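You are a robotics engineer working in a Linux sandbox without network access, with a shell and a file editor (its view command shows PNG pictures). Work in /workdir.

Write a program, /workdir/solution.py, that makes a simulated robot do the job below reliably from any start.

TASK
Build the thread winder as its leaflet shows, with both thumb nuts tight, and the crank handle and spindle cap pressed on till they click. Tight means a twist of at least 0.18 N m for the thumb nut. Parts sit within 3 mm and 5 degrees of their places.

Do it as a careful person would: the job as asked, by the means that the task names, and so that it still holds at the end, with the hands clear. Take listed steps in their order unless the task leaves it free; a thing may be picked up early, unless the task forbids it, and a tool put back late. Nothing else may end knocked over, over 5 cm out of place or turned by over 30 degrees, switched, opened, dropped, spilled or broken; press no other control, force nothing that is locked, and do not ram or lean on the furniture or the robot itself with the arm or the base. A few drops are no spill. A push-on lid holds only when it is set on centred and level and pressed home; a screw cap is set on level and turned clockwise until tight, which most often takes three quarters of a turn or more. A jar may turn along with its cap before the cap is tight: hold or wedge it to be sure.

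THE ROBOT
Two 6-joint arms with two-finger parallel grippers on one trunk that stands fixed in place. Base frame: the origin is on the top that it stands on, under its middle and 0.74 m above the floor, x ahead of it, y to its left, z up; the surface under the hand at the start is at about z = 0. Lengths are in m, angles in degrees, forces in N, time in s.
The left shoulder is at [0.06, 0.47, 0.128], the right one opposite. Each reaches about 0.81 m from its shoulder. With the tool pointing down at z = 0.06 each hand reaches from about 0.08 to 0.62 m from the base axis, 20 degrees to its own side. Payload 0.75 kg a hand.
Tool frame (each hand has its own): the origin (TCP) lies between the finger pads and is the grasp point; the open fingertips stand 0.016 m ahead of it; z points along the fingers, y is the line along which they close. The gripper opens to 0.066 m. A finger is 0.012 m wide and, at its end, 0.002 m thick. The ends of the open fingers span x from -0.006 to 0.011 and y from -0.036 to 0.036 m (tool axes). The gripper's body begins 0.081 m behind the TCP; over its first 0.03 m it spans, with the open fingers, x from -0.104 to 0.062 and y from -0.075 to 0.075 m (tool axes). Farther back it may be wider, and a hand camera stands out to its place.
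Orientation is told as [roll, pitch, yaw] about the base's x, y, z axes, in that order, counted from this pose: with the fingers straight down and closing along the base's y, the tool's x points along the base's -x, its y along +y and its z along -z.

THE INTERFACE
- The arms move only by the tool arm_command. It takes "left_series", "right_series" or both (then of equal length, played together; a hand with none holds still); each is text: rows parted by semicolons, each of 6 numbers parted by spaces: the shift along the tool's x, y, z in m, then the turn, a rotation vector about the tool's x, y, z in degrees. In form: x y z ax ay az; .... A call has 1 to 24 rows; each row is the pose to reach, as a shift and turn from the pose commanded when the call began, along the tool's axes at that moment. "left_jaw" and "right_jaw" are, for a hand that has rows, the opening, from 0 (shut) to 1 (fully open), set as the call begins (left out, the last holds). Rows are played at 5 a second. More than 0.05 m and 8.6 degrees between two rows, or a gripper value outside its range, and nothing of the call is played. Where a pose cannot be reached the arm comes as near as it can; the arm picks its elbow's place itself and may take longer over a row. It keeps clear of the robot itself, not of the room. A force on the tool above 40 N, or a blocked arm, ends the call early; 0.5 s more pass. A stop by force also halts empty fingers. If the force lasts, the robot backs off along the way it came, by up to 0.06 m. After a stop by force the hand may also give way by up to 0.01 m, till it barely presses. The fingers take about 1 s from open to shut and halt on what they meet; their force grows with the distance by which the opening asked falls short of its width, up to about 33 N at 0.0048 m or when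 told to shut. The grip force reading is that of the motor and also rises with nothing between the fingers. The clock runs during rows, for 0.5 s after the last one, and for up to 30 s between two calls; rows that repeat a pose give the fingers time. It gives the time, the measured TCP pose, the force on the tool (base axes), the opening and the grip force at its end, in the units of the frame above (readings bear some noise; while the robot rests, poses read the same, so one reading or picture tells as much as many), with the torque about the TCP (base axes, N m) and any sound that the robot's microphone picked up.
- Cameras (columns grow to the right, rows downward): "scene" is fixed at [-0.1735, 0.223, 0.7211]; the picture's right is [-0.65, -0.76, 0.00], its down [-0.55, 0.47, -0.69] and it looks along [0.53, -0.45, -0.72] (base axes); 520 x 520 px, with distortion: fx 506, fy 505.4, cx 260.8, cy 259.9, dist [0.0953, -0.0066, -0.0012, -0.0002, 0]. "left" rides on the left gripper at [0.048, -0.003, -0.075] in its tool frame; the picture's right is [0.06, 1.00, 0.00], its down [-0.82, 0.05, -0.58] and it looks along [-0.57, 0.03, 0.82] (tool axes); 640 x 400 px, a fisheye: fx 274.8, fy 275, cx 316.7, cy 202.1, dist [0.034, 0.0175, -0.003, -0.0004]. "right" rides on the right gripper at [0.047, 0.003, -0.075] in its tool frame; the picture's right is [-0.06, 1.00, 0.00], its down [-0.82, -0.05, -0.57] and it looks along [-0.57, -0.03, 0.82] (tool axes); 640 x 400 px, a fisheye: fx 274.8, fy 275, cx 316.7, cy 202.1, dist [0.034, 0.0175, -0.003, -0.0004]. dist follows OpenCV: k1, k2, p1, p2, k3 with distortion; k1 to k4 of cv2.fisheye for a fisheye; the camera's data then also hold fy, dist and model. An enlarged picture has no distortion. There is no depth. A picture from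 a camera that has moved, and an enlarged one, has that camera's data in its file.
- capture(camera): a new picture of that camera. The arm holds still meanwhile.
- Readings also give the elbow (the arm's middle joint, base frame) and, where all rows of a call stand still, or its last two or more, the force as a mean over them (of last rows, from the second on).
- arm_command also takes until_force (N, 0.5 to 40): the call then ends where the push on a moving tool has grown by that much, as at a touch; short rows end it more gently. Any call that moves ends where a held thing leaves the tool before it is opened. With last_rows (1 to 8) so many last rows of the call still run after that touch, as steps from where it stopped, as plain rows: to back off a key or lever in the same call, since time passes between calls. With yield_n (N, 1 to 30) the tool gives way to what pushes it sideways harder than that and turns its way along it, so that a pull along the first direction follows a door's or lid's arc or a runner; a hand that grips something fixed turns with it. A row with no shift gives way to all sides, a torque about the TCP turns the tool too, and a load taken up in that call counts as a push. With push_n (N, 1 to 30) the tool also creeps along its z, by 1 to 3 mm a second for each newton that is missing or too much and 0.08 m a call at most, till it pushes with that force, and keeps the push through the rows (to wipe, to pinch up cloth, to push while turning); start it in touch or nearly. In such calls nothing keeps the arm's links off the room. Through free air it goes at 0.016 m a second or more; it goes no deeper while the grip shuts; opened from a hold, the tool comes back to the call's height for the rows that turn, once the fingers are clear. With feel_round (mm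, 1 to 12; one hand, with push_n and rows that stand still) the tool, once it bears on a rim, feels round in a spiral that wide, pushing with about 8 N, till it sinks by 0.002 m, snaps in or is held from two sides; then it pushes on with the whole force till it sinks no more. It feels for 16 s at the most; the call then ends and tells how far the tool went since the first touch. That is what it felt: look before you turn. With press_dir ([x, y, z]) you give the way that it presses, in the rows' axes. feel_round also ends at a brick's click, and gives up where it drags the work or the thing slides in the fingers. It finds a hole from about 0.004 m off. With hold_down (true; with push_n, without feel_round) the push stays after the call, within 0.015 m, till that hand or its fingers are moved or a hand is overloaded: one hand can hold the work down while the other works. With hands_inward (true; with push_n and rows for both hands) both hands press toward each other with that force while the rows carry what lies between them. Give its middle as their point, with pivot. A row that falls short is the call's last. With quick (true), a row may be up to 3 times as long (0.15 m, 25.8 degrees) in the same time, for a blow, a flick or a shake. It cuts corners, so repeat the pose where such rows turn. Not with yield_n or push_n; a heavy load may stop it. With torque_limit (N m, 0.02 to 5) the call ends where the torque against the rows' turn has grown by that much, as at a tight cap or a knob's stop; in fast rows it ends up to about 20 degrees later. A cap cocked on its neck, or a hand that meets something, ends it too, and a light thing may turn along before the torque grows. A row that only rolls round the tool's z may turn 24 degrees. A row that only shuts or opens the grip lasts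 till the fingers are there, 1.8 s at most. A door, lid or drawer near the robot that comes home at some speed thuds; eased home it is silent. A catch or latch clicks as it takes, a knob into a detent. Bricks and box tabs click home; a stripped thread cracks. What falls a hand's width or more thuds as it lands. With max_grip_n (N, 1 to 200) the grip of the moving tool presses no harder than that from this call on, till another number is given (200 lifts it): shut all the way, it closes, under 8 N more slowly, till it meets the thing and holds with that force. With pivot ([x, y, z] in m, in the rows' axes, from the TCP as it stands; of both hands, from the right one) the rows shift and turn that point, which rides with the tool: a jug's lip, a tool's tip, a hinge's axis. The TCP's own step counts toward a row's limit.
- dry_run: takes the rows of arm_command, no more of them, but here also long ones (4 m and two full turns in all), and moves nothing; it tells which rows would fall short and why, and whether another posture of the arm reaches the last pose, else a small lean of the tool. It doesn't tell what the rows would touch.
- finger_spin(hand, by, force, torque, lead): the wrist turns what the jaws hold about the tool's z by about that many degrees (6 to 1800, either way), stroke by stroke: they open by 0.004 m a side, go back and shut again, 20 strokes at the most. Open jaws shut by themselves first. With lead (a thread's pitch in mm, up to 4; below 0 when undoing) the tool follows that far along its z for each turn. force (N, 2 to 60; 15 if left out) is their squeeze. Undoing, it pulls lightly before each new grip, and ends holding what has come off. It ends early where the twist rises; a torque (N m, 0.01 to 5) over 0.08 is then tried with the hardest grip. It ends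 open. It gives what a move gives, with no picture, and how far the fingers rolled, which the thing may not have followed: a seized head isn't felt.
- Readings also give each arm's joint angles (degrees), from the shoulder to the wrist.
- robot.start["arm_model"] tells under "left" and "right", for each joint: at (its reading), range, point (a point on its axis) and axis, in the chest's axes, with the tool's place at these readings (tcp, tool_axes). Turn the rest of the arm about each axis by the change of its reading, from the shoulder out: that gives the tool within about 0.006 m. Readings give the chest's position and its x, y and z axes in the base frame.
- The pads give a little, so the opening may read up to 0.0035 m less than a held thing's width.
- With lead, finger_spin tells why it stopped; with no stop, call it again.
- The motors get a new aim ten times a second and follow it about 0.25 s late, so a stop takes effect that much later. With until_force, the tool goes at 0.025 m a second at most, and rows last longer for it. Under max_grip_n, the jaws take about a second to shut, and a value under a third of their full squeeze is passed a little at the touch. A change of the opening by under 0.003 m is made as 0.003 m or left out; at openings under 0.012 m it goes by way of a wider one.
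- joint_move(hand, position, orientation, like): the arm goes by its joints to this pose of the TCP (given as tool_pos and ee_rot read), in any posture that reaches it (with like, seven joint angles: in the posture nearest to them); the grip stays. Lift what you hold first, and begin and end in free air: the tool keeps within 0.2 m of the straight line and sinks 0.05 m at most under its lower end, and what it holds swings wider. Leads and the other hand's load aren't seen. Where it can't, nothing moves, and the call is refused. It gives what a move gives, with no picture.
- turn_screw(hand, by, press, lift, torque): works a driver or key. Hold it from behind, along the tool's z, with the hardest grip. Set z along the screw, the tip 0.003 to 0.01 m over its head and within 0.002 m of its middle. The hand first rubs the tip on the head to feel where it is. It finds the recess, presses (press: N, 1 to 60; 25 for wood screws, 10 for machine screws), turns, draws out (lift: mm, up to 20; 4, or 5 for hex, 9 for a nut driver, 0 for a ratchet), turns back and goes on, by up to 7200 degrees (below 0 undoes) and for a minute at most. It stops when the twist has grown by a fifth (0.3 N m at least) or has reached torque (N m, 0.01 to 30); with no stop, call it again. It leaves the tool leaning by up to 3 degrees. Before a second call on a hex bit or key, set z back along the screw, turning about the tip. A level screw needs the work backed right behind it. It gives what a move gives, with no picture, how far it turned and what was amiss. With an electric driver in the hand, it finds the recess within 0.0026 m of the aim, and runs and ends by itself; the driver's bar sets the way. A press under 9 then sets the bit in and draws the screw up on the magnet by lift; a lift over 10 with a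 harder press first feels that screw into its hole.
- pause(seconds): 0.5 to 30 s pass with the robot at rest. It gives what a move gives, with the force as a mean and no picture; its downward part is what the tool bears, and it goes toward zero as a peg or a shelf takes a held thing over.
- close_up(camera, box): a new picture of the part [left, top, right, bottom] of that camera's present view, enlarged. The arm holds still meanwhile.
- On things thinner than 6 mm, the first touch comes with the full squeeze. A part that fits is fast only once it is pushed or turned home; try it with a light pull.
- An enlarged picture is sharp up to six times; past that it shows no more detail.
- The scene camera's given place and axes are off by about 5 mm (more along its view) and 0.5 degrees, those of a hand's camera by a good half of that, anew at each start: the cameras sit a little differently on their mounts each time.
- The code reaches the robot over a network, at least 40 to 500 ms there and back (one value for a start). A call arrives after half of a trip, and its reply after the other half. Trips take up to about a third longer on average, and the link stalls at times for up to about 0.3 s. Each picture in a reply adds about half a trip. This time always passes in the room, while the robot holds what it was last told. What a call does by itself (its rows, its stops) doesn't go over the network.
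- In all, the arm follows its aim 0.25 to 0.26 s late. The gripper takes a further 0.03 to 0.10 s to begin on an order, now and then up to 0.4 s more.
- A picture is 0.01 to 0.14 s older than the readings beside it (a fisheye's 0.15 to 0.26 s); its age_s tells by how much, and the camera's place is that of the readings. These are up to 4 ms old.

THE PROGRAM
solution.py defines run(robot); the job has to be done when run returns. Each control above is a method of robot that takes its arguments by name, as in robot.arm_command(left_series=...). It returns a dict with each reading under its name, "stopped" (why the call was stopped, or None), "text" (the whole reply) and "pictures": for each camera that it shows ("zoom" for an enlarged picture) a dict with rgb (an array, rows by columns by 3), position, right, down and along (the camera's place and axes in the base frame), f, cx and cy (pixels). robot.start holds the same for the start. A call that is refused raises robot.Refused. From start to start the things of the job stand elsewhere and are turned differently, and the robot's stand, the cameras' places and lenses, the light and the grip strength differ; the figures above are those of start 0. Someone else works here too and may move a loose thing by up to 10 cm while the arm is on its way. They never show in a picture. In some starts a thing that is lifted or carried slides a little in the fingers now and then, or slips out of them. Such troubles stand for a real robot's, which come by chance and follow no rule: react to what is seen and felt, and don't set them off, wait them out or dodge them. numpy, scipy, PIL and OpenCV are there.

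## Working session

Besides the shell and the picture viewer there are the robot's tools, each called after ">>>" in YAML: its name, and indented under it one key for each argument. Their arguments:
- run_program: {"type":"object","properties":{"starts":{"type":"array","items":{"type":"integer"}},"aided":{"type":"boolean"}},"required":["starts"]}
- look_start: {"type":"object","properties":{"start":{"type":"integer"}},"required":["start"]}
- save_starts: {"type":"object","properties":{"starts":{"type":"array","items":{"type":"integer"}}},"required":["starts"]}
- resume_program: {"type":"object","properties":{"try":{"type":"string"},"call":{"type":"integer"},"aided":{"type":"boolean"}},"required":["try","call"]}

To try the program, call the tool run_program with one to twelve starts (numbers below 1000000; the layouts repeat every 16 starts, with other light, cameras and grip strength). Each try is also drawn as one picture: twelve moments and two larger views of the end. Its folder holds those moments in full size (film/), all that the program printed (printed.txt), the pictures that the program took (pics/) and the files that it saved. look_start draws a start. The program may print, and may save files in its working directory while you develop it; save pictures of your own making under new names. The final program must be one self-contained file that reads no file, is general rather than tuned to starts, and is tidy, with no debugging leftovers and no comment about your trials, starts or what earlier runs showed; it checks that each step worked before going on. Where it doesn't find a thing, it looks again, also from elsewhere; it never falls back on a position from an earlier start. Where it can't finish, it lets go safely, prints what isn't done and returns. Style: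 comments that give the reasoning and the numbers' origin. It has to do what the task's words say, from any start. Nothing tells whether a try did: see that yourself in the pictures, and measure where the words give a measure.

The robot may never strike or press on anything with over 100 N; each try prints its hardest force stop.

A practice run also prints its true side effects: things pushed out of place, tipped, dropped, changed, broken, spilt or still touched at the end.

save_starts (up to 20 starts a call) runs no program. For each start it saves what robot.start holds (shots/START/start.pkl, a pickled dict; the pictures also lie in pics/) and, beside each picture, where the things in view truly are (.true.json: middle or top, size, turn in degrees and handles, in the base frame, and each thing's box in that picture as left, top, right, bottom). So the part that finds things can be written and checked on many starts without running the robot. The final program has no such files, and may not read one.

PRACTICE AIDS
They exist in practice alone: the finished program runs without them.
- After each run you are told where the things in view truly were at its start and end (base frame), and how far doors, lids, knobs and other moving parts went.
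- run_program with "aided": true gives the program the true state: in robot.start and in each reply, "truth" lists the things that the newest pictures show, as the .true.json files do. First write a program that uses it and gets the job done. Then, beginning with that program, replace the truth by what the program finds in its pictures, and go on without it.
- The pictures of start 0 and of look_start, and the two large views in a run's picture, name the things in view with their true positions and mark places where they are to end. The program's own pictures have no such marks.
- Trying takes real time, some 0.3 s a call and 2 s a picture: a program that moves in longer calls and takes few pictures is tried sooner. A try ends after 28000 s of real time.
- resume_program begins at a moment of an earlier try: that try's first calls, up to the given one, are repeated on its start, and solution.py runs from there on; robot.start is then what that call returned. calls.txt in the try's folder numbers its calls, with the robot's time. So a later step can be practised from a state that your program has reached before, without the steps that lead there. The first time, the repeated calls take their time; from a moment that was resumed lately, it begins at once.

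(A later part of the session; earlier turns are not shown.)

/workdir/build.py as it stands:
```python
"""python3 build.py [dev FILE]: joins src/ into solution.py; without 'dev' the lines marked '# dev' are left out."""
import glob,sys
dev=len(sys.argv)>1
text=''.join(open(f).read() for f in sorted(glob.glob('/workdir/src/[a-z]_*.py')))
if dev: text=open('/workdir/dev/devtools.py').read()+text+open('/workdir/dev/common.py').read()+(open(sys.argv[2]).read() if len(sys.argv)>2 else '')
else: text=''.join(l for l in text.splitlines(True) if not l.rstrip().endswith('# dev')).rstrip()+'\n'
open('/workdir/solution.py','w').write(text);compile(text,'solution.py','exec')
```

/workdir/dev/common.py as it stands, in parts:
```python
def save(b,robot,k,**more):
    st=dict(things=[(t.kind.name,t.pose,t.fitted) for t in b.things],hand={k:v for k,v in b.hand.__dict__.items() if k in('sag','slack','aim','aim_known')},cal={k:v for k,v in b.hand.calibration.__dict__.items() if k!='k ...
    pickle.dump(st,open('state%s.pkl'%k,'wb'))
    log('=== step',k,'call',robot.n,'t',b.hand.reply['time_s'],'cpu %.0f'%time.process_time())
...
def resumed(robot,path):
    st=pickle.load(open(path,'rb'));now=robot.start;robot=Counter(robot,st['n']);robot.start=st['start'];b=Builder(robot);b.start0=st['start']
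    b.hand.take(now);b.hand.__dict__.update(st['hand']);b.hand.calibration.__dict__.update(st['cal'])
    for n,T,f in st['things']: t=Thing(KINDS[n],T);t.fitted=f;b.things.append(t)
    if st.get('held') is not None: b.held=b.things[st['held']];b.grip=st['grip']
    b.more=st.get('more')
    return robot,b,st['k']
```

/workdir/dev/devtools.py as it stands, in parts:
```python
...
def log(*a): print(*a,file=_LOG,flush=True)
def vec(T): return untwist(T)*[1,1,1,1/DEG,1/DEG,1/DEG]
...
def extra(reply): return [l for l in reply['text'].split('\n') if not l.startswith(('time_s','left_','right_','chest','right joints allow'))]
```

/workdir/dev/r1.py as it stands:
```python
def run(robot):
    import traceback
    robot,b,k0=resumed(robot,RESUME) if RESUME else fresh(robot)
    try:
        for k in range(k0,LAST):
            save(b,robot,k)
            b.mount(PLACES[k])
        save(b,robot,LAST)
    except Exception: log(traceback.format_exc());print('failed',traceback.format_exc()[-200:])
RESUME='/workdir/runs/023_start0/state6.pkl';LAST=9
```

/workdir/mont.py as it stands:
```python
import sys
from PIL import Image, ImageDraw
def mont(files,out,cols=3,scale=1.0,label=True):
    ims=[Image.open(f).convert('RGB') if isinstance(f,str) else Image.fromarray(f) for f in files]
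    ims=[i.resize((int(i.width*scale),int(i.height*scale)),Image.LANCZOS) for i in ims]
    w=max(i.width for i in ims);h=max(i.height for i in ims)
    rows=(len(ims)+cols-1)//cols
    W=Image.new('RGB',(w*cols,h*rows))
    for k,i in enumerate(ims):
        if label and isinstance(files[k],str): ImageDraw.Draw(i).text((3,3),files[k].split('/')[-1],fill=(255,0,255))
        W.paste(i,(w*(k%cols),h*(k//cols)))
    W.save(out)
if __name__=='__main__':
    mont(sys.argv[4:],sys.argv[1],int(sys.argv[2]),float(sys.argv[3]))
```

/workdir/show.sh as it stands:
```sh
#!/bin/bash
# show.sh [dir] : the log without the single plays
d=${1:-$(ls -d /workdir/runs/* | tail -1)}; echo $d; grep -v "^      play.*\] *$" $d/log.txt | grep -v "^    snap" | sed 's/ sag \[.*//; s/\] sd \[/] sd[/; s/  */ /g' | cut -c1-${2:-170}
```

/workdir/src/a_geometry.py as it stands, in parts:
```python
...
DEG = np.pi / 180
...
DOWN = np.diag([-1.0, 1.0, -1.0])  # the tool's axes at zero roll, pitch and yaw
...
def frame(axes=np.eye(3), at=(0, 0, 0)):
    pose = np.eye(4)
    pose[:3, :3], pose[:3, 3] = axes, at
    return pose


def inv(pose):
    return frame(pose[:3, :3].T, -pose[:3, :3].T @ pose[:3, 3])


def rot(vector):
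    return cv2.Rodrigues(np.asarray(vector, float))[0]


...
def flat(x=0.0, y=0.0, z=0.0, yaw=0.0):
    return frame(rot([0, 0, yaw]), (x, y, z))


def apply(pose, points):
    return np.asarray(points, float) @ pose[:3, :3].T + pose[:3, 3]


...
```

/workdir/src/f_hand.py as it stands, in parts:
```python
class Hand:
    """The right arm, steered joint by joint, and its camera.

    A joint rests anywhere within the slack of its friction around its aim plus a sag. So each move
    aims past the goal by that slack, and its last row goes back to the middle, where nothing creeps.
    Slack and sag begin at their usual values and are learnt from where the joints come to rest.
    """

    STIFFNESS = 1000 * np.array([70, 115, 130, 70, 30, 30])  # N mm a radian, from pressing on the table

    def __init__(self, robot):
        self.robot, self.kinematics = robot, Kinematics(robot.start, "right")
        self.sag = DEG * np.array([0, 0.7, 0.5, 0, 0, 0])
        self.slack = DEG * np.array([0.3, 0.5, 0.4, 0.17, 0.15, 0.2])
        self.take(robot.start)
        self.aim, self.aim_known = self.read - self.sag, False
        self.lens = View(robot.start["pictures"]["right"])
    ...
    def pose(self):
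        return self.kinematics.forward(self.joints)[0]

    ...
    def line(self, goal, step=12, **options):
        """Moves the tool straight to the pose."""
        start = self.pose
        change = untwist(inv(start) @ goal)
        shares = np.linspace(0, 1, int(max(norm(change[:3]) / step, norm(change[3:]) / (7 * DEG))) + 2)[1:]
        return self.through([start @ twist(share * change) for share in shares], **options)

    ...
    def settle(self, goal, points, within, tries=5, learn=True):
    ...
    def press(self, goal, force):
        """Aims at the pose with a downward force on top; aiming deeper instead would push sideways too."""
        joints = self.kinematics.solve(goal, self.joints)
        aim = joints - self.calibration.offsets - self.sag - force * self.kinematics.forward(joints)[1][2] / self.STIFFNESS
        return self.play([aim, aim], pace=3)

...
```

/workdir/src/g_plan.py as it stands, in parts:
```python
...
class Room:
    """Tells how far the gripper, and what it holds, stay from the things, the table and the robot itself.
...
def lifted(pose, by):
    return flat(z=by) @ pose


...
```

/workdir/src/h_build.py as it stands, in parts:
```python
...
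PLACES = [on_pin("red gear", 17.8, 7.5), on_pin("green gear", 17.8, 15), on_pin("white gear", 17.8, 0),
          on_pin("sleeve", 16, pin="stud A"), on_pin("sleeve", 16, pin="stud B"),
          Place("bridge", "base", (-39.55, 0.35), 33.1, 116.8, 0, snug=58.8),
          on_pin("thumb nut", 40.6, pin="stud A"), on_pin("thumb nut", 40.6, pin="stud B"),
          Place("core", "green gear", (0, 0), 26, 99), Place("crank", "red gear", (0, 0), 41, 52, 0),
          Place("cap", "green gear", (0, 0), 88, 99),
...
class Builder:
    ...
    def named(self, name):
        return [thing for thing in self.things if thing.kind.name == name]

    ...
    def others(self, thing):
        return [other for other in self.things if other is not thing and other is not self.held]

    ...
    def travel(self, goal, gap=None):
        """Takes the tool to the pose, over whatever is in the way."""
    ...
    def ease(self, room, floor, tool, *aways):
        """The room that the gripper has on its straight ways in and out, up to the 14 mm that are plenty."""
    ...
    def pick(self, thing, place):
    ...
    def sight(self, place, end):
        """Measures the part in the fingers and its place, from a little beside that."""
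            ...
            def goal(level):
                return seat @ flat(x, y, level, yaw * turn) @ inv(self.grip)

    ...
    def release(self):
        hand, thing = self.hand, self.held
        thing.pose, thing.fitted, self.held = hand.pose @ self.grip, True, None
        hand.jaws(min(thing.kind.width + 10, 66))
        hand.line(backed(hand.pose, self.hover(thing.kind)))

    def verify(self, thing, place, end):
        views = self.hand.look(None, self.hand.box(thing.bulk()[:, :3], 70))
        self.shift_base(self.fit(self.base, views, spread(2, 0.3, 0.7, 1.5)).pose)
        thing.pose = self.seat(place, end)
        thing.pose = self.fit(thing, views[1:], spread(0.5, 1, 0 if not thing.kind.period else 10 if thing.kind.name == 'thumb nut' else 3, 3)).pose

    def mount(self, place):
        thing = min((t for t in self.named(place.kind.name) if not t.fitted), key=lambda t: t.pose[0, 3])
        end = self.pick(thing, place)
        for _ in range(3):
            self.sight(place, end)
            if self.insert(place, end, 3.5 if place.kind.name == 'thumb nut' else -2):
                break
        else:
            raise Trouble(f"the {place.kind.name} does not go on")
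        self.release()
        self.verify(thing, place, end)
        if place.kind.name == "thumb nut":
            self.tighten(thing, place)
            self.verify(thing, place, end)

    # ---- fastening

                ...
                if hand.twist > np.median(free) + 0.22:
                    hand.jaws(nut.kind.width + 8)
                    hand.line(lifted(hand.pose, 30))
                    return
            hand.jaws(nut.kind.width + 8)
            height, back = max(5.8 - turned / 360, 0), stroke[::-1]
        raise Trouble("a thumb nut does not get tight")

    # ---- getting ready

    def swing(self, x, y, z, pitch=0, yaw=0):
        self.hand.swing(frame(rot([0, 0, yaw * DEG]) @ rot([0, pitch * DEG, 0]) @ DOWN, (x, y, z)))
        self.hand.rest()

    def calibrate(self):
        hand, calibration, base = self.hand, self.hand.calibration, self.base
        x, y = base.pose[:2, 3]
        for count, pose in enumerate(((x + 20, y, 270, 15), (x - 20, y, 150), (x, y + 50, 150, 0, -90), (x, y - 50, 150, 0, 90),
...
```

>>> resume_program:
  try: "023_start0"
  call: 213
  aided: true

```text
start 0: the program ran to its end; ended at 1262 s after 547 calls; force stops 0; side effects: none; picture: runs/030_start0/film.png
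truly, at the start (base frame, m): winder base middle [0.246, -0.223, 0.033], turned -101.0 degrees; large red gear middle [0.157, 0.03, 0.026], turned -95.0 degrees; white gear middle [0.327, 0.009, 0.006], turned -65.0 degrees; green spindle gear middle [0.442, 0.055, 0.05], turned -77.0 degrees; bridge plate middle [0.389, -0.218, 0.014], turned -87.0 degrees; spacer sleeve middle [0.363, -0.074, 0.009], turned -73.0 degrees; spacer sleeve middle [0.388, 0.004, 0.009], turned -67.0 degrees; empty yellow core middle [0.266, -0.422, 0.031], turned -99.0 degrees; thread guide middle [0.365, -0.382, 0.036], turned -119.0 degrees; tension disc middle [0.454, -0.262, 0.005], turned -91.0 degrees; tension disc middle [0.375, -0.466, 0.005], turned -123.0 degrees; teal thread spool middle [0.453, -0.486, 0.046], turned -101.0 degrees; thumb nut middle [0.411, -0.051, 0.007], turned 81.0 degrees; thumb nut middle [0.452, -0.197, 0.007], turned 90.0 degrees; crank handle middle [0.218, -0.508, 0.019], turned -63.0 degrees; spindle cap middle [0.197, -0.446, 0.008], turned 109.0 degrees
truly, at the end (base frame, m): winder base middle [0.246, -0.223, 0.033], turned -101.0 degrees; large red gear middle [0.263, -0.141, 0.044], turned -48.0 degrees; white gear middle [0.251, -0.2, 0.024], turned 134.0 degrees; green spindle gear middle [0.242, -0.242, 0.068], turned -85.0 degrees; bridge plate middle [0.254, -0.183, 0.037], turned -101.0 degrees; spacer sleeve middle [0.274, -0.088, 0.024], turned -56.0 degrees; empty yellow core middle [0.243, -0.241, 0.076], turned -56.0 degrees; thread guide middle [0.365, -0.382, 0.036], turned -119.0 degrees; tension disc middle [0.454, -0.262, 0.005], turned -91.0 degrees; tension disc middle [0.375, -0.466, 0.005], turned -123.0 degrees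; teal thread spool middle [0.453, -0.486, 0.046], turned -101.0 degrees; thumb nut middle [0.273, -0.088, 0.047], turned 21.0 degrees; thumb nut middle [0.235, -0.279, 0.047], turned 64.0 degrees; crank handle middle [0.218, -0.508, 0.019], turned -63.0 degrees; spindle cap middle [0.197, -0.446, 0.008], turned 109.0 degrees; wooden rest middle [0.389, -0.217, 0.005], turned -86.0 degrees
```

```bash
cd /workdir && ./show.sh | grep -v settle | awk '/twist/{printf "%s:%s ",$2,$3; next} {print}' | cut -c1-330
```

```text
/workdir/runs/030_start0
=== step 6 call 213 t 292.1 cpu 1
 choose thumb nut score 12.3 pitch,turn,end,src,dst [ 0. 0. 150. 13.84 12.36] at [423.43 -59.95 -0.02]
 route rise 45 spare 8.6 ends [28.06 35. ]
 look again 0.7209385272334224
 fit thumb nut share 0.82 n 136 moved [ -1.6 0.85 -0.03 0.02 -0.11 -14.14] sd[0.17 0.11 0.43 0.47 0.44 1.27]
 gripped 25.1 33.2
 vantage 37 cost 0.49 (28, 0, 0)
 route rise 0 spare 2.7 ends [27.47 15.12]
 fit thumb nut share 0.69 n 130 moved [-0.49 0.19 -0.17 0.06 -0.1 -0.2 ] sd[0.19 0.13 0.26 0.66 0.53 1.02]
 fit base share 0.78 n 151 moved [ 2.02 -0.84 0.63 -0.16 0.31 -0.11] sd[0.21 0.7 0.99 0.26 0.22 0.27]
 down 10.1 [ 0.47 -0.02 9.32 0.1 -0.04 -0.1 ]
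 down 5.6 [-0.06 0.1 5.53 0.02 0.06 -0.06]
 down 3.5 [-0.06 0.11 5.43 0.02 0.06 -0.06]
 fit base share 0.92 n 64 moved [-0.56 0.87 -1.46 0.07 -0.01 0.15] sd[0.36 0.66 0.99 0.3 0.29 0.28]
 fit thumb nut share 0.85 n 140 moved [-0.38 0.1 7.09 -0.14 -0.46 -0.34] sd[0.18 0.14 0.41 0.71 0.63 1.24]
 stroke runs [(-171, 169)]
 route rise 0 spare 3.6 ends [38.83 17.91]
 stroke 0 gap 25.1 [-0.07 -0.38 0.11 0.11 -0.14 0.09]
140:0.14  stroke 140 gap 25.7 [ 0.67 -0.06 -0.44 0.1 0.16 -0.1 ]
280:0.15  stroke 280 gap 25.1 [-0.75 0.08 -0.08 0.02 -0.05 0.19]
420:-0.05  stroke 420 gap 25.1 [-0.01 -0.44 0.26 0.01 -0.15 0.08]
560:0.04  stroke 560 gap 25.7 [-0.13 -0.28 0.68 -0.09 -0.16 0.07]
700:0.15  stroke 700 gap 25.1 [-0.07 -0.11 0.24 0.01 0.04 0.08]
840:0.14  stroke 840 gap 25.1 [-0.37 -0.34 0.09 0. -0.15 -0.03]
980:0.11  stroke 980 gap 25.7 [ 0.41 -0.35 0.17 -0. 0.05 -0.03]
1120:0.16  stroke 1120 gap 25.1 [-0. -0.18 0.09 -0.1 0.04 -0.03]
1260:-0.03  stroke 1260 gap 25.1 [-0.89 -0.11 -0.4 0.11 -0.06 0.06]
1400:0.16  stroke 1400 gap 25.7 [ 0.35 -0.1 -0.46 0. -0.16 0.06]
1540:0.12  stroke 1540 gap 25.1 [ 0.18 -0.22 0.26 0.01 -0.17 0.15]
1680:0.17  stroke 1680 gap 25.4 [-0.54 -0.32 -0.63 0.01 -0.16 0.06]
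1820:0.09  stroke 1820 gap 25.7 [-0.97 -0.14 0.08 0. -0.17 -0.06]
1830:0.14 1840:0.08 1850:0.09 1860:0.15 1870:0.19 1880:0.17 1890:0.15 1900:0.13 1910:-0.01 1920:0.14 1930:0.12 1940:0.17 1950:0.07 1960:0.14  stroke 1960 gap 25.1 [-0.04 -0.01 0.48 0. -0.07 0.04]
1970:0.09 1980:0.11 1990:0.14 2000:0.11 2010:0.18 2020:0.12 2030:0.14 2040:0.11 2050:0.14 2060:0.15 2070:0.02 2080:0.15 2090:0.08 2100:0.01  stroke 2100 gap 25.4 [-0.56 0.08 0.39 0.1 0.03 -0.06]
2110:0.12 2120:0.05 2130:0.13 2140:0.08 2150:0.12 2160:0.16 2170:0.16 2180:0.21 2190:0.22 2200:0.35 2210:0.19 2220:0.18 2230:0.46  fit base share 0.76 n 80 moved [-0.43 -0.14 -0.01 0.04 0.18 -0.04] sd[0.25 0.97 1.34 0.3 0.26 0.21]
 fit thumb nut share 0.79 n 136 moved [ -0.38 0.61 0.6 -0.35 -0.04 -12.34] sd[0.17 0.16 0.34 0.66 0.64 1.1 ]
=== step 7 call 407 t 673.4 cpu 6
 choose thumb nut score 12.0 pitch,turn,end,src,dst [ 0. 0. 180. 13.71 12.13] at [ 460.57 -206.98 0.01]
 route rise 45 spare 10.2 ends [15.72 30.87]
 fit thumb nut share 0.90 n 136 moved [ -1.33 -0.36 0.51 0.01 -0.22 -14.17] sd[0.16 0.11 0.41 0.46 0.44 1.2 ]
 gripped 25.1 33.0
 vantage 9 cost 0.48 (0, 25, 22)
 route rise 110 spare 1.5 ends [ 6.88 17.42]
 fit thumb nut share 0.72 n 130 moved [-0.76 0.16 -0.13 0.02 -0.12 -0.13] sd[0.13 0.09 0.17 0.46 0.36 0.67]
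 fit base share 0.66 n 266 moved [-0.06 0.3 1.83 -0.15 -0.11 -0.57] sd[0.3 0.29 0.6 0.22 0.21 0.22]
 down 10.1 [ 0.88 -0.46 10.84 -0.07 -0.33 -0.09]
 down 5.6 [ 0.14 -0.35 6.03 -0.14 -0.34 0.07]
 down 3.5 [ 0.14 -0.35 5.93 -0.13 -0.34 0.07]
 fit base share 0.70 n 172 moved [-1.37 0.95 -0.34 0.03 0.13 0.28] sd[0.33 0.33 0.67 0.29 0.23 0.22]
 fit thumb nut share 0.88 n 140 moved [-1.13 0.65 7.15 -0.24 -0.64 -0.94] sd[0.18 0.14 0.39 0.7 0.61 1.17]
 stroke runs [(-54, -9), (120, 170)]
 route rise 75 spare 3.0 ends [19.9 16.45]
 stroke 0 gap 25.1 [ 0.21 -0.96 1.06 0.54 0.08 -0.01]
50:-0.03  stroke 50 gap 25.4 [-0.17 -1.23 -0.26 0.13 -0.03 0. ]
100:0.12  stroke 100 gap 25.4 [-0.12 -0.99 -0.61 0.12 -0.13 0.21]
150:-0.01  stroke 150 gap 25.1 [ 0.64 -1.1 -1.44 0.02 0.06 0.11]
200:0.09  stroke 200 gap 25.7 [ 0.24 -0.91 -1.46 0.12 0.06 0.11]
250:0.12  stroke 250 gap 25.7 [-0.15 -0.94 0.31 0.24 -0.03 -0.11]
300:0.07  stroke 300 gap 25.1 [-0.32 -0.95 0.24 0.25 -0.23 -0.1 ]
350:0.08  stroke 350 gap 25.4 [ 0.47 -0.99 0.06 0.35 0.07 -0.21]
400:0.06  stroke 400 gap 25.4 [ 0.25 -1. -0.65 0.02 -0.12 0.2 ]
450:0.11  stroke 450 gap 25.1 [ 0.17 -0.97 -0.13 0.25 0.06 -0.31]
500:0.07  stroke 500 gap 25.7 [ 0.4 -0.99 -0.89 0.14 0.06 -0.31]
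550:0.16  stroke 550 gap 25.7 [ 0.33 -0.92 -0.05 0.04 -0.02 -0.02]
600:0.05  stroke 600 gap 25.1 [ 0.38 -0.91 0.16 0.34 -0.02 -0.02]
650:-0.02  stroke 650 gap 25.4 [-0.04 -1.11 -0.13 0.13 -0.11 0.28]
700:-0.03  stroke 700 gap 25.4 [-0.35 -1.04 0.19 0.35 0.08 -0.13]
750:0.11  stroke 750 gap 25.1 [ 0.63 -0.95 -0.57 0.14 0.07 -0.22]
800:0.11  stroke 800 gap 25.7 [ 0.24 -0.91 -0.35 0.15 -0.22 -0.21]
850:0.12  stroke 850 gap 25.7 [-0.28 -0.82 -0.13 0.25 0.07 -0.13]
900:0.05  stroke 900 gap 25.1 [ 0.11 -0.98 -1.01 0.13 -0.02 0.08]
950:0.17  stroke 950 gap 25.4 [ 0.49 -0.8 -0.32 0.15 0.08 -0.23]
1000:0.06  stroke 1000 gap 25.4 [ 0.49 -0.82 0.26 0.25 0.09 -0.04]
1050:0.08  stroke 1050 gap 25.1 [ 0.44 -0.91 -0.31 0.14 -0.01 -0.03]
1100:0.05  stroke 1100 gap 25.7 [-0.28 -0.88 -0.08 0.15 -0.21 -0.13]
1150:-0.00  stroke 1150 gap 25.7 [ 0.1 -0.81 0.52 0.24 -0.09 0.26]
1200:0.03  stroke 1200 gap 25.1 [ 0.42 -0.81 -0.12 0.24 -0.1 0.07]
1250:0.02  stroke 1250 gap 25.4 [ 0.25 -1.03 0.17 0.15 0.19 -0.15]
1300:0.05  stroke 1300 gap 25.4 [-0.21 -0.91 0.01 0.24 -0. 0.16]
1350:0.05  stroke 1350 gap 25.1 [ 0.1 -0.82 -0.34 0.15 -0.01 -0.14]
1400:0.01  stroke 1400 gap 25.7 [ 0.06 -0.76 -0.15 0.25 0.09 0.05]
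1450:0.05  stroke 1450 gap 25.7 [-0.5 -0.89 0.39 0.26 -0.1 0.05]
1500:0.10  stroke 1500 gap 25.1 [-0.14 -0.72 -0.14 0.15 0.09 -0.05]
1550:0.06  stroke 1550 gap 25.4 [-0.6 -0.89 -0.21 0.23 -0.18 0.56]
1600:0.03  stroke 1600 gap 25.1 [ 0.09 -0.69 0.39 0.06 0.19 -0.16]
1650:0.02  stroke 1650 gap 25.1 [ 0.33 -0.77 -0.37 0.14 0. 0.15]
1700:0.01  stroke 1700 gap 25.7 [-0.54 -0.68 0.08 0.26 -0.2 -0.05]
1750:0.11  stroke 1750 gap 25.7 [-0.07 -0.88 -0.14 0.25 -0.09 0.05]
1800:0.04  stroke 1800 gap 25.1 [-0.22 -1.05 -0.18 0.15 0.01 0.14]
1850:0.00  stroke 1850 gap 25.4 [ 0.02 -0.76 0.08 0.26 -0.09 0.04]
1900:0.18  stroke 1900 gap 25.1 [ 0.12 -0.75 -0.36 0.15 0. 0.04]
1910:0.11 1920:0.12 1930:0.13 1940:0.12 1950:0.04  stroke 1950 gap 25.4 [-0.13 -0.74 -0.17 0.26 0.1 -0.07]
1960:0.12 1970:0.12 1980:0.07 1990:0.12 2000:0.10  stroke 2000 gap 25.7 [-0.5 -0.91 -0.32 0.36 -0.09 0.14]
2010:0.13 2020:0.08 2030:0.04 2040:0.08 2050:0.03  stroke 2050 gap 25.7 [-0.16 -0.94 -0.36 0.25 0.01 0.14]
2060:0.15 2070:0.07 2080:0.06 2090:0.12 2100:0.06  stroke 2100 gap 25.1 [ 0.6 -0.65 -0.65 0.16 0.2 -0.17]
2110:0.07 2120:0.07 2130:0.13 2140:0.08 2150:0.06  stroke 2150 gap 25.4 [ 0.55 -0.85 -0.04 0.36 0.01 -0.07]
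2160:-0.09 2170:0.13 2180:0.15 2190:0.11 2200:0.27  stroke 2200 gap 25.7 [-0.78 -0.88 -0.19 0.25 -0.18 0.34]
2210:0.11 2220:0.24 2230:0.28 2240:0.21 2250:0.13  stroke 2250 gap 25.4 [ 0.14 -0.75 0.23 0.25 -0.08 0.23]
2260:0.35  fit base share 0.84 n 162 moved [ 0.4 -1.04 -0.15 -0.07 -0.22 0.29] sd[0.58 0.43 0.63 0.27 0.26 0.27]
 fit thumb nut share 0.76 n 136 moved [ 0.39 0.02 0.93 -0.07 0.2 0.18] sd[0.18 0.15 0.34 0.71 0.61 1.12]
=== step 8 call 716 t 1205.0 cpu 14
 choose core score 10.3 pitch,turn,end,src,dst [ 0. 105. 45. 13.96 10.49] at [ 268.69 -426.99 -0.02]
 route rise 20 spare 3.0 ends [13.8 15. ]
 fit core share 0.82 n 190 moved [ 1.15 1.51 1.46 0.09 0.24 -0. ] sd[0.12 0.15 0.32 0.15 0.13 0. ]
 gripped 25.1 32.6
 vantage 37 cost 0.54 (28, 0, 0)
 route rise 110 spare 0.4 ends [25.55 14.1 ]
 fit core share 0.78 n 184 moved [-0.11 0.13 -0.38 0.16 -0.04 -0. ] sd[0.13 0.18 0.17 0.17 0.14 0. ]
 fit base share 1.00 n 85 moved [-0. -0.42 -0.3 -0. 0.08 0.08] sd[2. 0.29 1.06 0.3 0.3 0.32]
 fit green gear share 0.76 n 188 moved [ 0.23 0.09 -0.04 0.3 0.25 0. ] sd[0.24 0.26 0.2 0.17 0.16 2. ]
 down 71.5 [ 0.19 -1.33 71.13 0.02 0.09 -0.01]
 down 67.0 [ 0.05 -0.94 67.41 0.02 0.1 0.03]
 down 62.5 [ 0.17 -1.09 63.1 0.01 0.11 0.09]
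 down 58.0 [-0.16 -0.66 58.08 0.11 0.15 0.06]
 down 53.5 [ 0.22 -1.02 53.8 0.13 0.07 0.12]
 down 49.0 [ 0.32 -1.48 48.99 0.03 0.07 0.07]
 down 44.5 [ 0.07 -1.1 44.76 0.12 0.11 0.03]
 down 40.0 [ 0.02 -0.62 40.24 0.21 0.15 0.09]
 down 35.5 [-0.1 -1.13 35.63 0.02 0.13 0.04]
 down 31.0 [-0.04 -0.23 30.92 0.23 0.1 0.11]
 down 26.5 [-0.11 -0.96 26.21 -0.07 0.05 0.05]
 down 22.0 [-0.31 0.14 22.07 0.12 0.12 0.12]
 down 17.5 [-0.33 -0. 17.07 0.14 0.05 0.08]
 down 13.0 [ 0.11 -0.53 12.66 0.13 0.07 0.03]
 down 8.5 [ 0.13 -0.71 8.64 0.03 0.07 0.08]
 down 4.0 [-0.07 -0.11 4.31 0.22 0.14 0.04]
 down -0.5 [-0.09 -0.05 0.71 0.14 0.05 0.08]
 down -2.0 [-0.22 0.74 0.5 0.33 0.09 0.09]
 fit base share 0.95 n 123 moved [ 1.47 0.33 0.94 -0. 0.02 -0.14] sd[1.52 0.32 0.75 0.3 0.28 0.24]
 fit core share 0.65 n 141 moved [-0.95 0.32 0.2 -0.8 -0.63 -0. ] sd[0.24 0.32 0.36 0.29 0.23 0. ]
=== step 9 call 760 t 1262.4 cpu 17
```

```bash
cd /workdir && sed -i 's/np.array(\[70, 115, 130, 70, 30, 30\])/np.array([70, 115, 130, 70, 22, 22])/' src/f_hand.py && cat > dev/r2.py <<'E'
def run(robot):
    robot,b,k=resumed(robot,'/workdir/runs/030_start0/state9.pkl');h=b.hand;place=PLACES[9]
    thing=b.named('crank')[0];end=b.pick(thing,place);b.sight(place,end)
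    seat=b.seat(place,end);goal=lambda z:seat@flat(z=z)@inv(b.grip);where=lambda:vec(inv(seat)@h.pose@b.grip)
    h.line(goal(24));h.settle(goal(14),apply(b.grip,[(0,0,0)]),0.5)
    for z in (10,6,2,-2):
        h.line(goal(z),learn=False);log('down',z,where(),extra(h.reply))
    save(b,robot,'crank',end=end)
    for F in (4,8,12,16,20,24,28,32):
        h.press(goal(0),F);log('press',F,where(),h.reply['right_contact_force'],extra(h.reply))
        if 'click' in h.reply['text']: break
    h.press(goal(0),0);log(where())
    b.release();b.verify(thing,place,end)
    save(b,robot,10)
E
python3 build.py dev dev/r2.py
```

```text
(no output)
```

>>> resume_program:
  try: "030_start0"
  call: 760
  aided: true

```text
start 0: the program ran to its end; ended at 1328 s after 41 calls; force stops 0; side effects: none; picture: runs/031_start0/film.png
truly, at the start (base frame, m): winder base middle [0.246, -0.223, 0.033], turned -101.0 degrees; large red gear middle [0.157, 0.03, 0.026], turned -95.0 degrees; white gear middle [0.327, 0.009, 0.006], turned -65.0 degrees; green spindle gear middle [0.442, 0.055, 0.05], turned -77.0 degrees; bridge plate middle [0.389, -0.218, 0.014], turned -87.0 degrees; spacer sleeve middle [0.363, -0.074, 0.009], turned -73.0 degrees; spacer sleeve middle [0.388, 0.004, 0.009], turned -67.0 degrees; empty yellow core middle [0.266, -0.422, 0.031], turned -99.0 degrees; thread guide middle [0.365, -0.382, 0.036], turned -119.0 degrees; tension disc middle [0.454, -0.262, 0.005], turned -91.0 degrees; tension disc middle [0.375, -0.466, 0.005], turned -123.0 degrees; teal thread spool middle [0.453, -0.486, 0.046], turned -101.0 degrees; thumb nut middle [0.411, -0.051, 0.007], turned 81.0 degrees; thumb nut middle [0.452, -0.197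, 0.007], turned 90.0 degrees; crank handle middle [0.218, -0.508, 0.019], turned -63.0 degrees; spindle cap middle [0.197, -0.446, 0.008], turned 109.0 degrees
truly, at the end (base frame, m): winder base middle [0.246, -0.223, 0.033], turned -101.0 degrees; large red gear middle [0.263, -0.14, 0.044], turned -49.0 degrees; white gear middle [0.251, -0.201, 0.024], turned 137.0 degrees; green spindle gear middle [0.243, -0.242, 0.068], turned -92.0 degrees; bridge plate middle [0.254, -0.183, 0.037], turned -101.0 degrees; spacer sleeve middle [0.273, -0.088, 0.024], turned -56.0 degrees; empty yellow core middle [0.243, -0.242, 0.076], turned -62.0 degrees; thread guide middle [0.365, -0.382, 0.036], turned -119.0 degrees; tension disc middle [0.454, -0.262, 0.005], turned -91.0 degrees; tension disc middle [0.375, -0.466, 0.005], turned -123.0 degrees; teal thread spool middle [0.453, -0.486, 0.046], turned -101.0 degrees; thumb nut middle [0.273, -0.088, 0.047], turned 22.0 degrees; thumb nut middle [0.235, -0.279, 0.047], turned 64.0 degrees; crank handle middle [0.267, -0.12, 0.078], turned -102.0 degrees; spindle cap middle [0.197, -0.446, 0.008], turned 109.0 degrees; wooden rest middle [0.389, -0.217, 0.005], turned -86.0 degrees
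```

```bash
cd /workdir; ./show.sh; python3 mont.py /tmp/a.png 3 0.6 $(ls -d runs/* | tail -1)/fits/*.png
```

```text
/workdir/runs/031_start0
 choose crank score 4.0 pitch,turn,end,src,dst [-15. 0. 0. 12.62 8.15] at [ 226.45 -528.49 -0.02]
 route rise 110 spare 2.9 ends [13.27 26.37]
 fit crank share 0.83 n 182 moved [2.76 1.01 0.47 0.06 0.26 0.49] sd[0.13 0.1 0.36 0.3 0.38 0.21]
 settle [3.35 1.94 1.72 0.41]
 gripped 22.9 33.2
 vantage 37 cost 0.44 (14, -25, 0)
 route rise 110 spare 2.6 ends [20.67 14.09]
 fit crank share 0.81 n 186 moved [-0. 0.15 0.18 0.1 0.02 0.58] sd[0.14 0.11 0.22 0.32 0.41 0.23]
 fit base share 0.72 n 267 moved [-1.09 0.46 -0.49 -0.01 -0.06 0.03] sd[0.37 0.21 0.44 0.28 0.22 0.11]
 fit red gear share 0.76 n 468 moved [-0.38 0.17 -0.16 -0.4 -0.21 0. ] sd[0.17 0.17 0.19 0.23 0.23 0.26]
 settle [1.97 1.17 1.9 1.67 0.65 0.71]
down 10 [ 1.06 -0.19 9.76 -0.1 -0.16 0.07] []
down 6 [ 0.26 0.32 6.57 -0.02 -0.15 -0.02] []
down 2 [ 0.69 0.54 2.17 0.04 -0.24 -0. ] []
down -2 [0.14 0.76 0.3 0.15 0.16 0.02] []
=== step crank call 786 t 1302.0 cpu 3
press 4 [0.67 0.44 0.18 0.04 0.06 0.04] [0.5, 1.5, 5.5] []
press 8 [ 0.69 0.15 -0.08 -0.25 -0.02 -0.08] [1.9, 4.8, 14.6] []
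 play 5 t 1306.5 F [-0.1, 1.8, 18.6] gap 22.9 off [-0.17 -2.1 -1.65 0.29 -1.12 0. ] heard: snap
press 12 [ 1.05 0.34 -1.2 -0.27 -0.31 -0.2 ] [-0.1, 1.8, 18.6] ['heard: snap']
press 16 [ 2.01 0.09 -4.36 -0.41 -0.9 -0.18] [3.2, 4.4, 21.8] []
press 20 [ 5.57 -0.28 -12.75 -0.91 -2.38 -0. ] [6.9, 9.3, 20.1] []
 play 5 t 1311.6 F [-0.9, -1.7, 2.5] gap 0.0 off [-1.13 -2.14 -2.25 -0.41 -0.92 -0.04] stopped in row 5 (right hand): the held thing left the tool; the commanded pose is 
press 24 [ 18.45 1.27 -22.58 -1.71 -4.94 -0.45] [-0.9, -1.7, 2.5] ['stopped in row 5 (right hand): the held thing left the tool; the commanded pose is now the measured on
press 28 [ 18.76 1.35 -22.98 -1.73 -5.03 -0.65] [8.0, 3.7, 28.5] []
press 32 [ 18.8 1.22 -23.1 -1.83 -5.02 -0.73] [9.8, 6.3, 37.9] []
[ 17.79 0.53 -21.54 -1.58 -4.44 -0.44]
 fit base share 0.68 n 319 moved [-0.29 -0.85 -0.93 0.19 -0.13 0.34] sd[0.74 0.29 0.61 0.28 0.25 0.15]
 fit crank share 0.78 n 122 moved [-1.18 0.97 0.82 -0.09 -3.32 -1.27] sd[0.2 0.13 0.49 0.54 0.81 0.22]
=== step 10 call 801 t 1328.3 cpu 4
```

View /tmp/a.png

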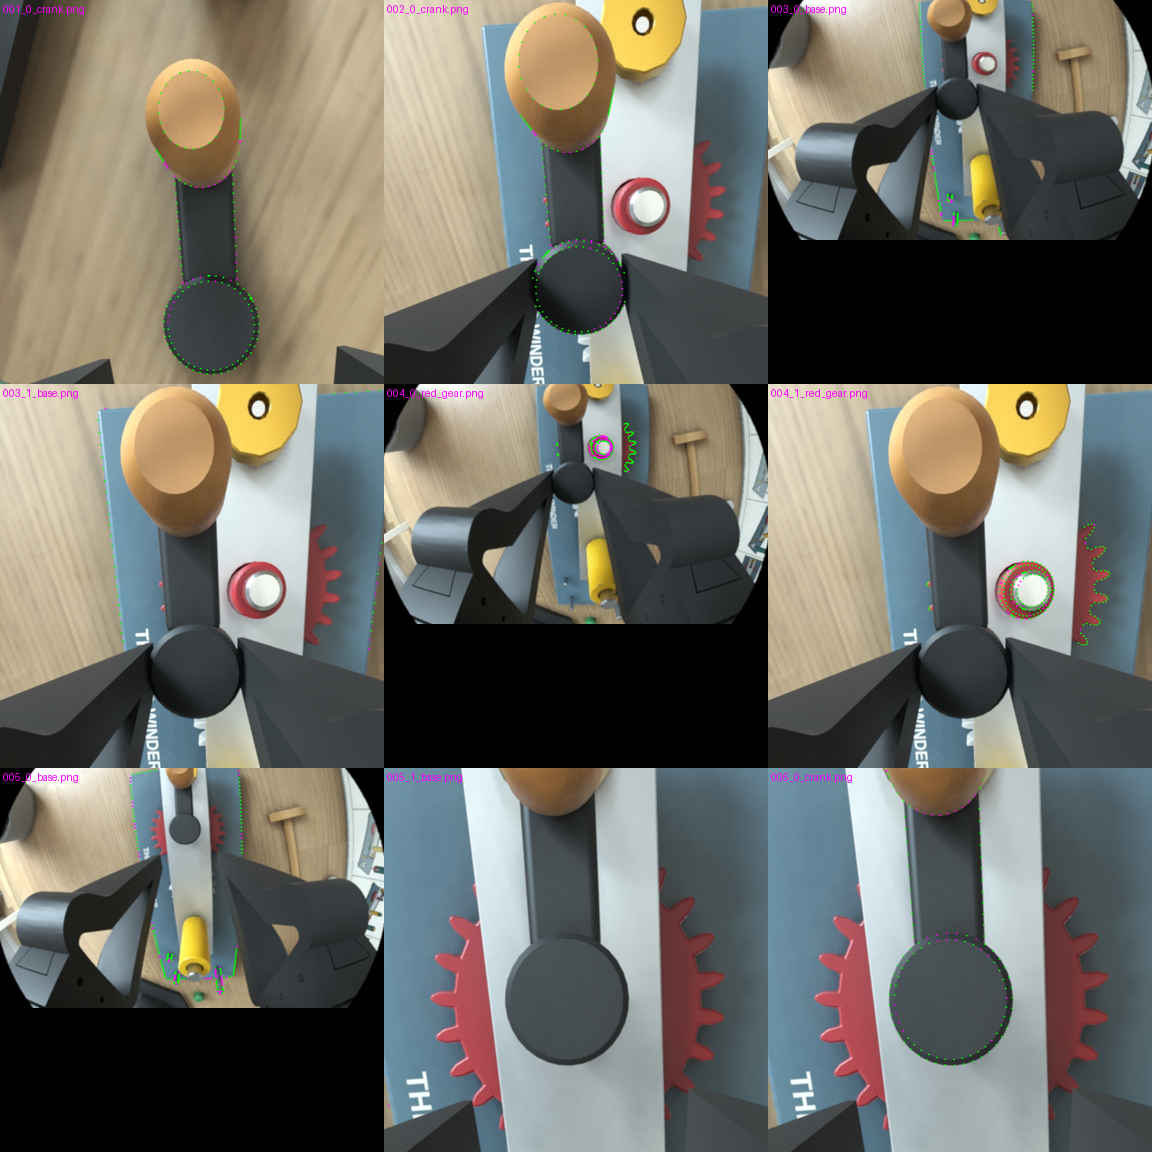

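```bash
cd /workdir && python3 - <<'E'
p='src/h_build.py';s=open(p).read()
s=s.replace('''    # ---- getting ready
''','''    def press_home(self, thing):
        hand, room = self.hand, Room(self.hand, self.others(None), 0)
        top = flat(*apply(thing.pose, (0, 0, 15.2)))
        tools = [top @ frame(rot([0, 0, yaw]) @ DOWN) @ flat(-5.5, 0, -16) for yaw in np.arange(0, 360, 15) * DEG]
        tool = max(tools, key=lambda tool: self.ease(room, top[2, 3] + 2, tool, lifted(tool, 20)))
        self.travel(lifted(tool, 15), 0.01)
        hand.settle(lifted(tool, 3), [(5.5, 0, 16)], 0.8)
        for force in (0, 6, 10, 14, 18, 22, 26, 30):
            hand.press(tool, force)
            log("    press", force, vec(inv(tool) @ hand.pose), hand.reply["right_contact_force"], extra(hand.reply), [k for k in hand.reply if not k.startswith(("left", "right"))])  # dev
            if "snap" in hand.reply["text"]:
                break
        hand.press(tool, 0)
        hand.line(lifted(tool, 45), right_jaw=0.6)

    # ---- getting ready
''')
s=s.replace('''            self.verify(thing, place, end)

''','''            self.verify(thing, place, end)
        if place.kind.name in ("crank", "cap"):
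            self.press_home(thing)
            self.verify(thing, place, end)

''')
open(p,'w').write(s)
E
sed -i "s#^RESUME.*#RESUME='/workdir/runs/030_start0/state9.pkl';LAST=15#" dev/r1.py; python3 build.py dev dev/r1.py
```

```text
(no output)
```

>>> resume_program:
  try: "030_start0"
  call: 760
  aided: true

```text
start 0: the program ran to its end; ended at 1531 s after 210 calls; force stops 2, the hardest at 41 N; side effects: winder disc1 is still touched; picture: runs/032_start0/film.png
truly, at the start (base frame, m): winder base middle [0.246, -0.223, 0.033], turned -101.0 degrees; large red gear middle [0.157, 0.03, 0.026], turned -95.0 degrees; white gear middle [0.327, 0.009, 0.006], turned -65.0 degrees; green spindle gear middle [0.442, 0.055, 0.05], turned -77.0 degrees; bridge plate middle [0.389, -0.218, 0.014], turned -87.0 degrees; spacer sleeve middle [0.363, -0.074, 0.009], turned -73.0 degrees; spacer sleeve middle [0.388, 0.004, 0.009], turned -67.0 degrees; empty yellow core middle [0.266, -0.422, 0.031], turned -99.0 degrees; thread guide middle [0.365, -0.382, 0.036], turned -119.0 degrees; tension disc middle [0.454, -0.262, 0.005], turned -91.0 degrees; tension disc middle [0.375, -0.466, 0.005], turned -123.0 degrees; teal thread spool middle [0.453, -0.486, 0.046], turned -101.0 degrees; thumb nut middle [0.411, -0.051, 0.007], turned 81.0 degrees; thumb nut middle [0.452, -0.197, 0.007], turned 90.0 degrees; crank handle middle [0.218, -0.508, 0.019], turned -63.0 degrees; spindle cap middle [0.197, -0.446, 0.008], turned 109.0 degrees
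truly, at the end (base frame, m): winder base middle [0.246, -0.223, 0.033], turned -101.0 degrees; large red gear middle [0.262, -0.141, 0.044], turned -45.0 degrees; white gear middle [0.251, -0.2, 0.024], turned 133.0 degrees; green spindle gear middle [0.242, -0.242, 0.068], turned -86.0 degrees; bridge plate middle [0.254, -0.183, 0.037], turned -102.0 degrees; spacer sleeve middle [0.274, -0.088, 0.024], turned -56.0 degrees; spacer sleeve middle [0.235, -0.279, 0.024], turned -39.0 degrees; empty yellow core middle [0.242, -0.242, 0.076], turned -56.0 degrees; thread guide middle [0.365, -0.382, 0.036], turned -119.0 degrees; tension disc middle [0.454, -0.262, 0.005], turned -91.0 degrees; tension disc middle [0.185, -0.346, 0.067], turned -11.0 degrees; teal thread spool middle [0.453, -0.486, 0.046], turned -101.0 degrees; thumb nut middle [0.273, -0.088, 0.047], turned 21.0 degrees; thumb nut middle [0.235, -0.279, 0.047], turned 64.0 degrees; crank handle middle [0.266, -0.123, 0.078], turned -102.0 degrees; spindle cap middle [0.242, -0.242, 0.116], turned 138.0 degrees
failed 
    b.mount(PLACES[k])
    ~~~~~~~^^^^^^^^^^^
  File "solution.py", line 1253, in mount
    raise Trouble(f"the {place.kind.name} does not go on")
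<run_path>.Trouble: the tension disc does not go on
```

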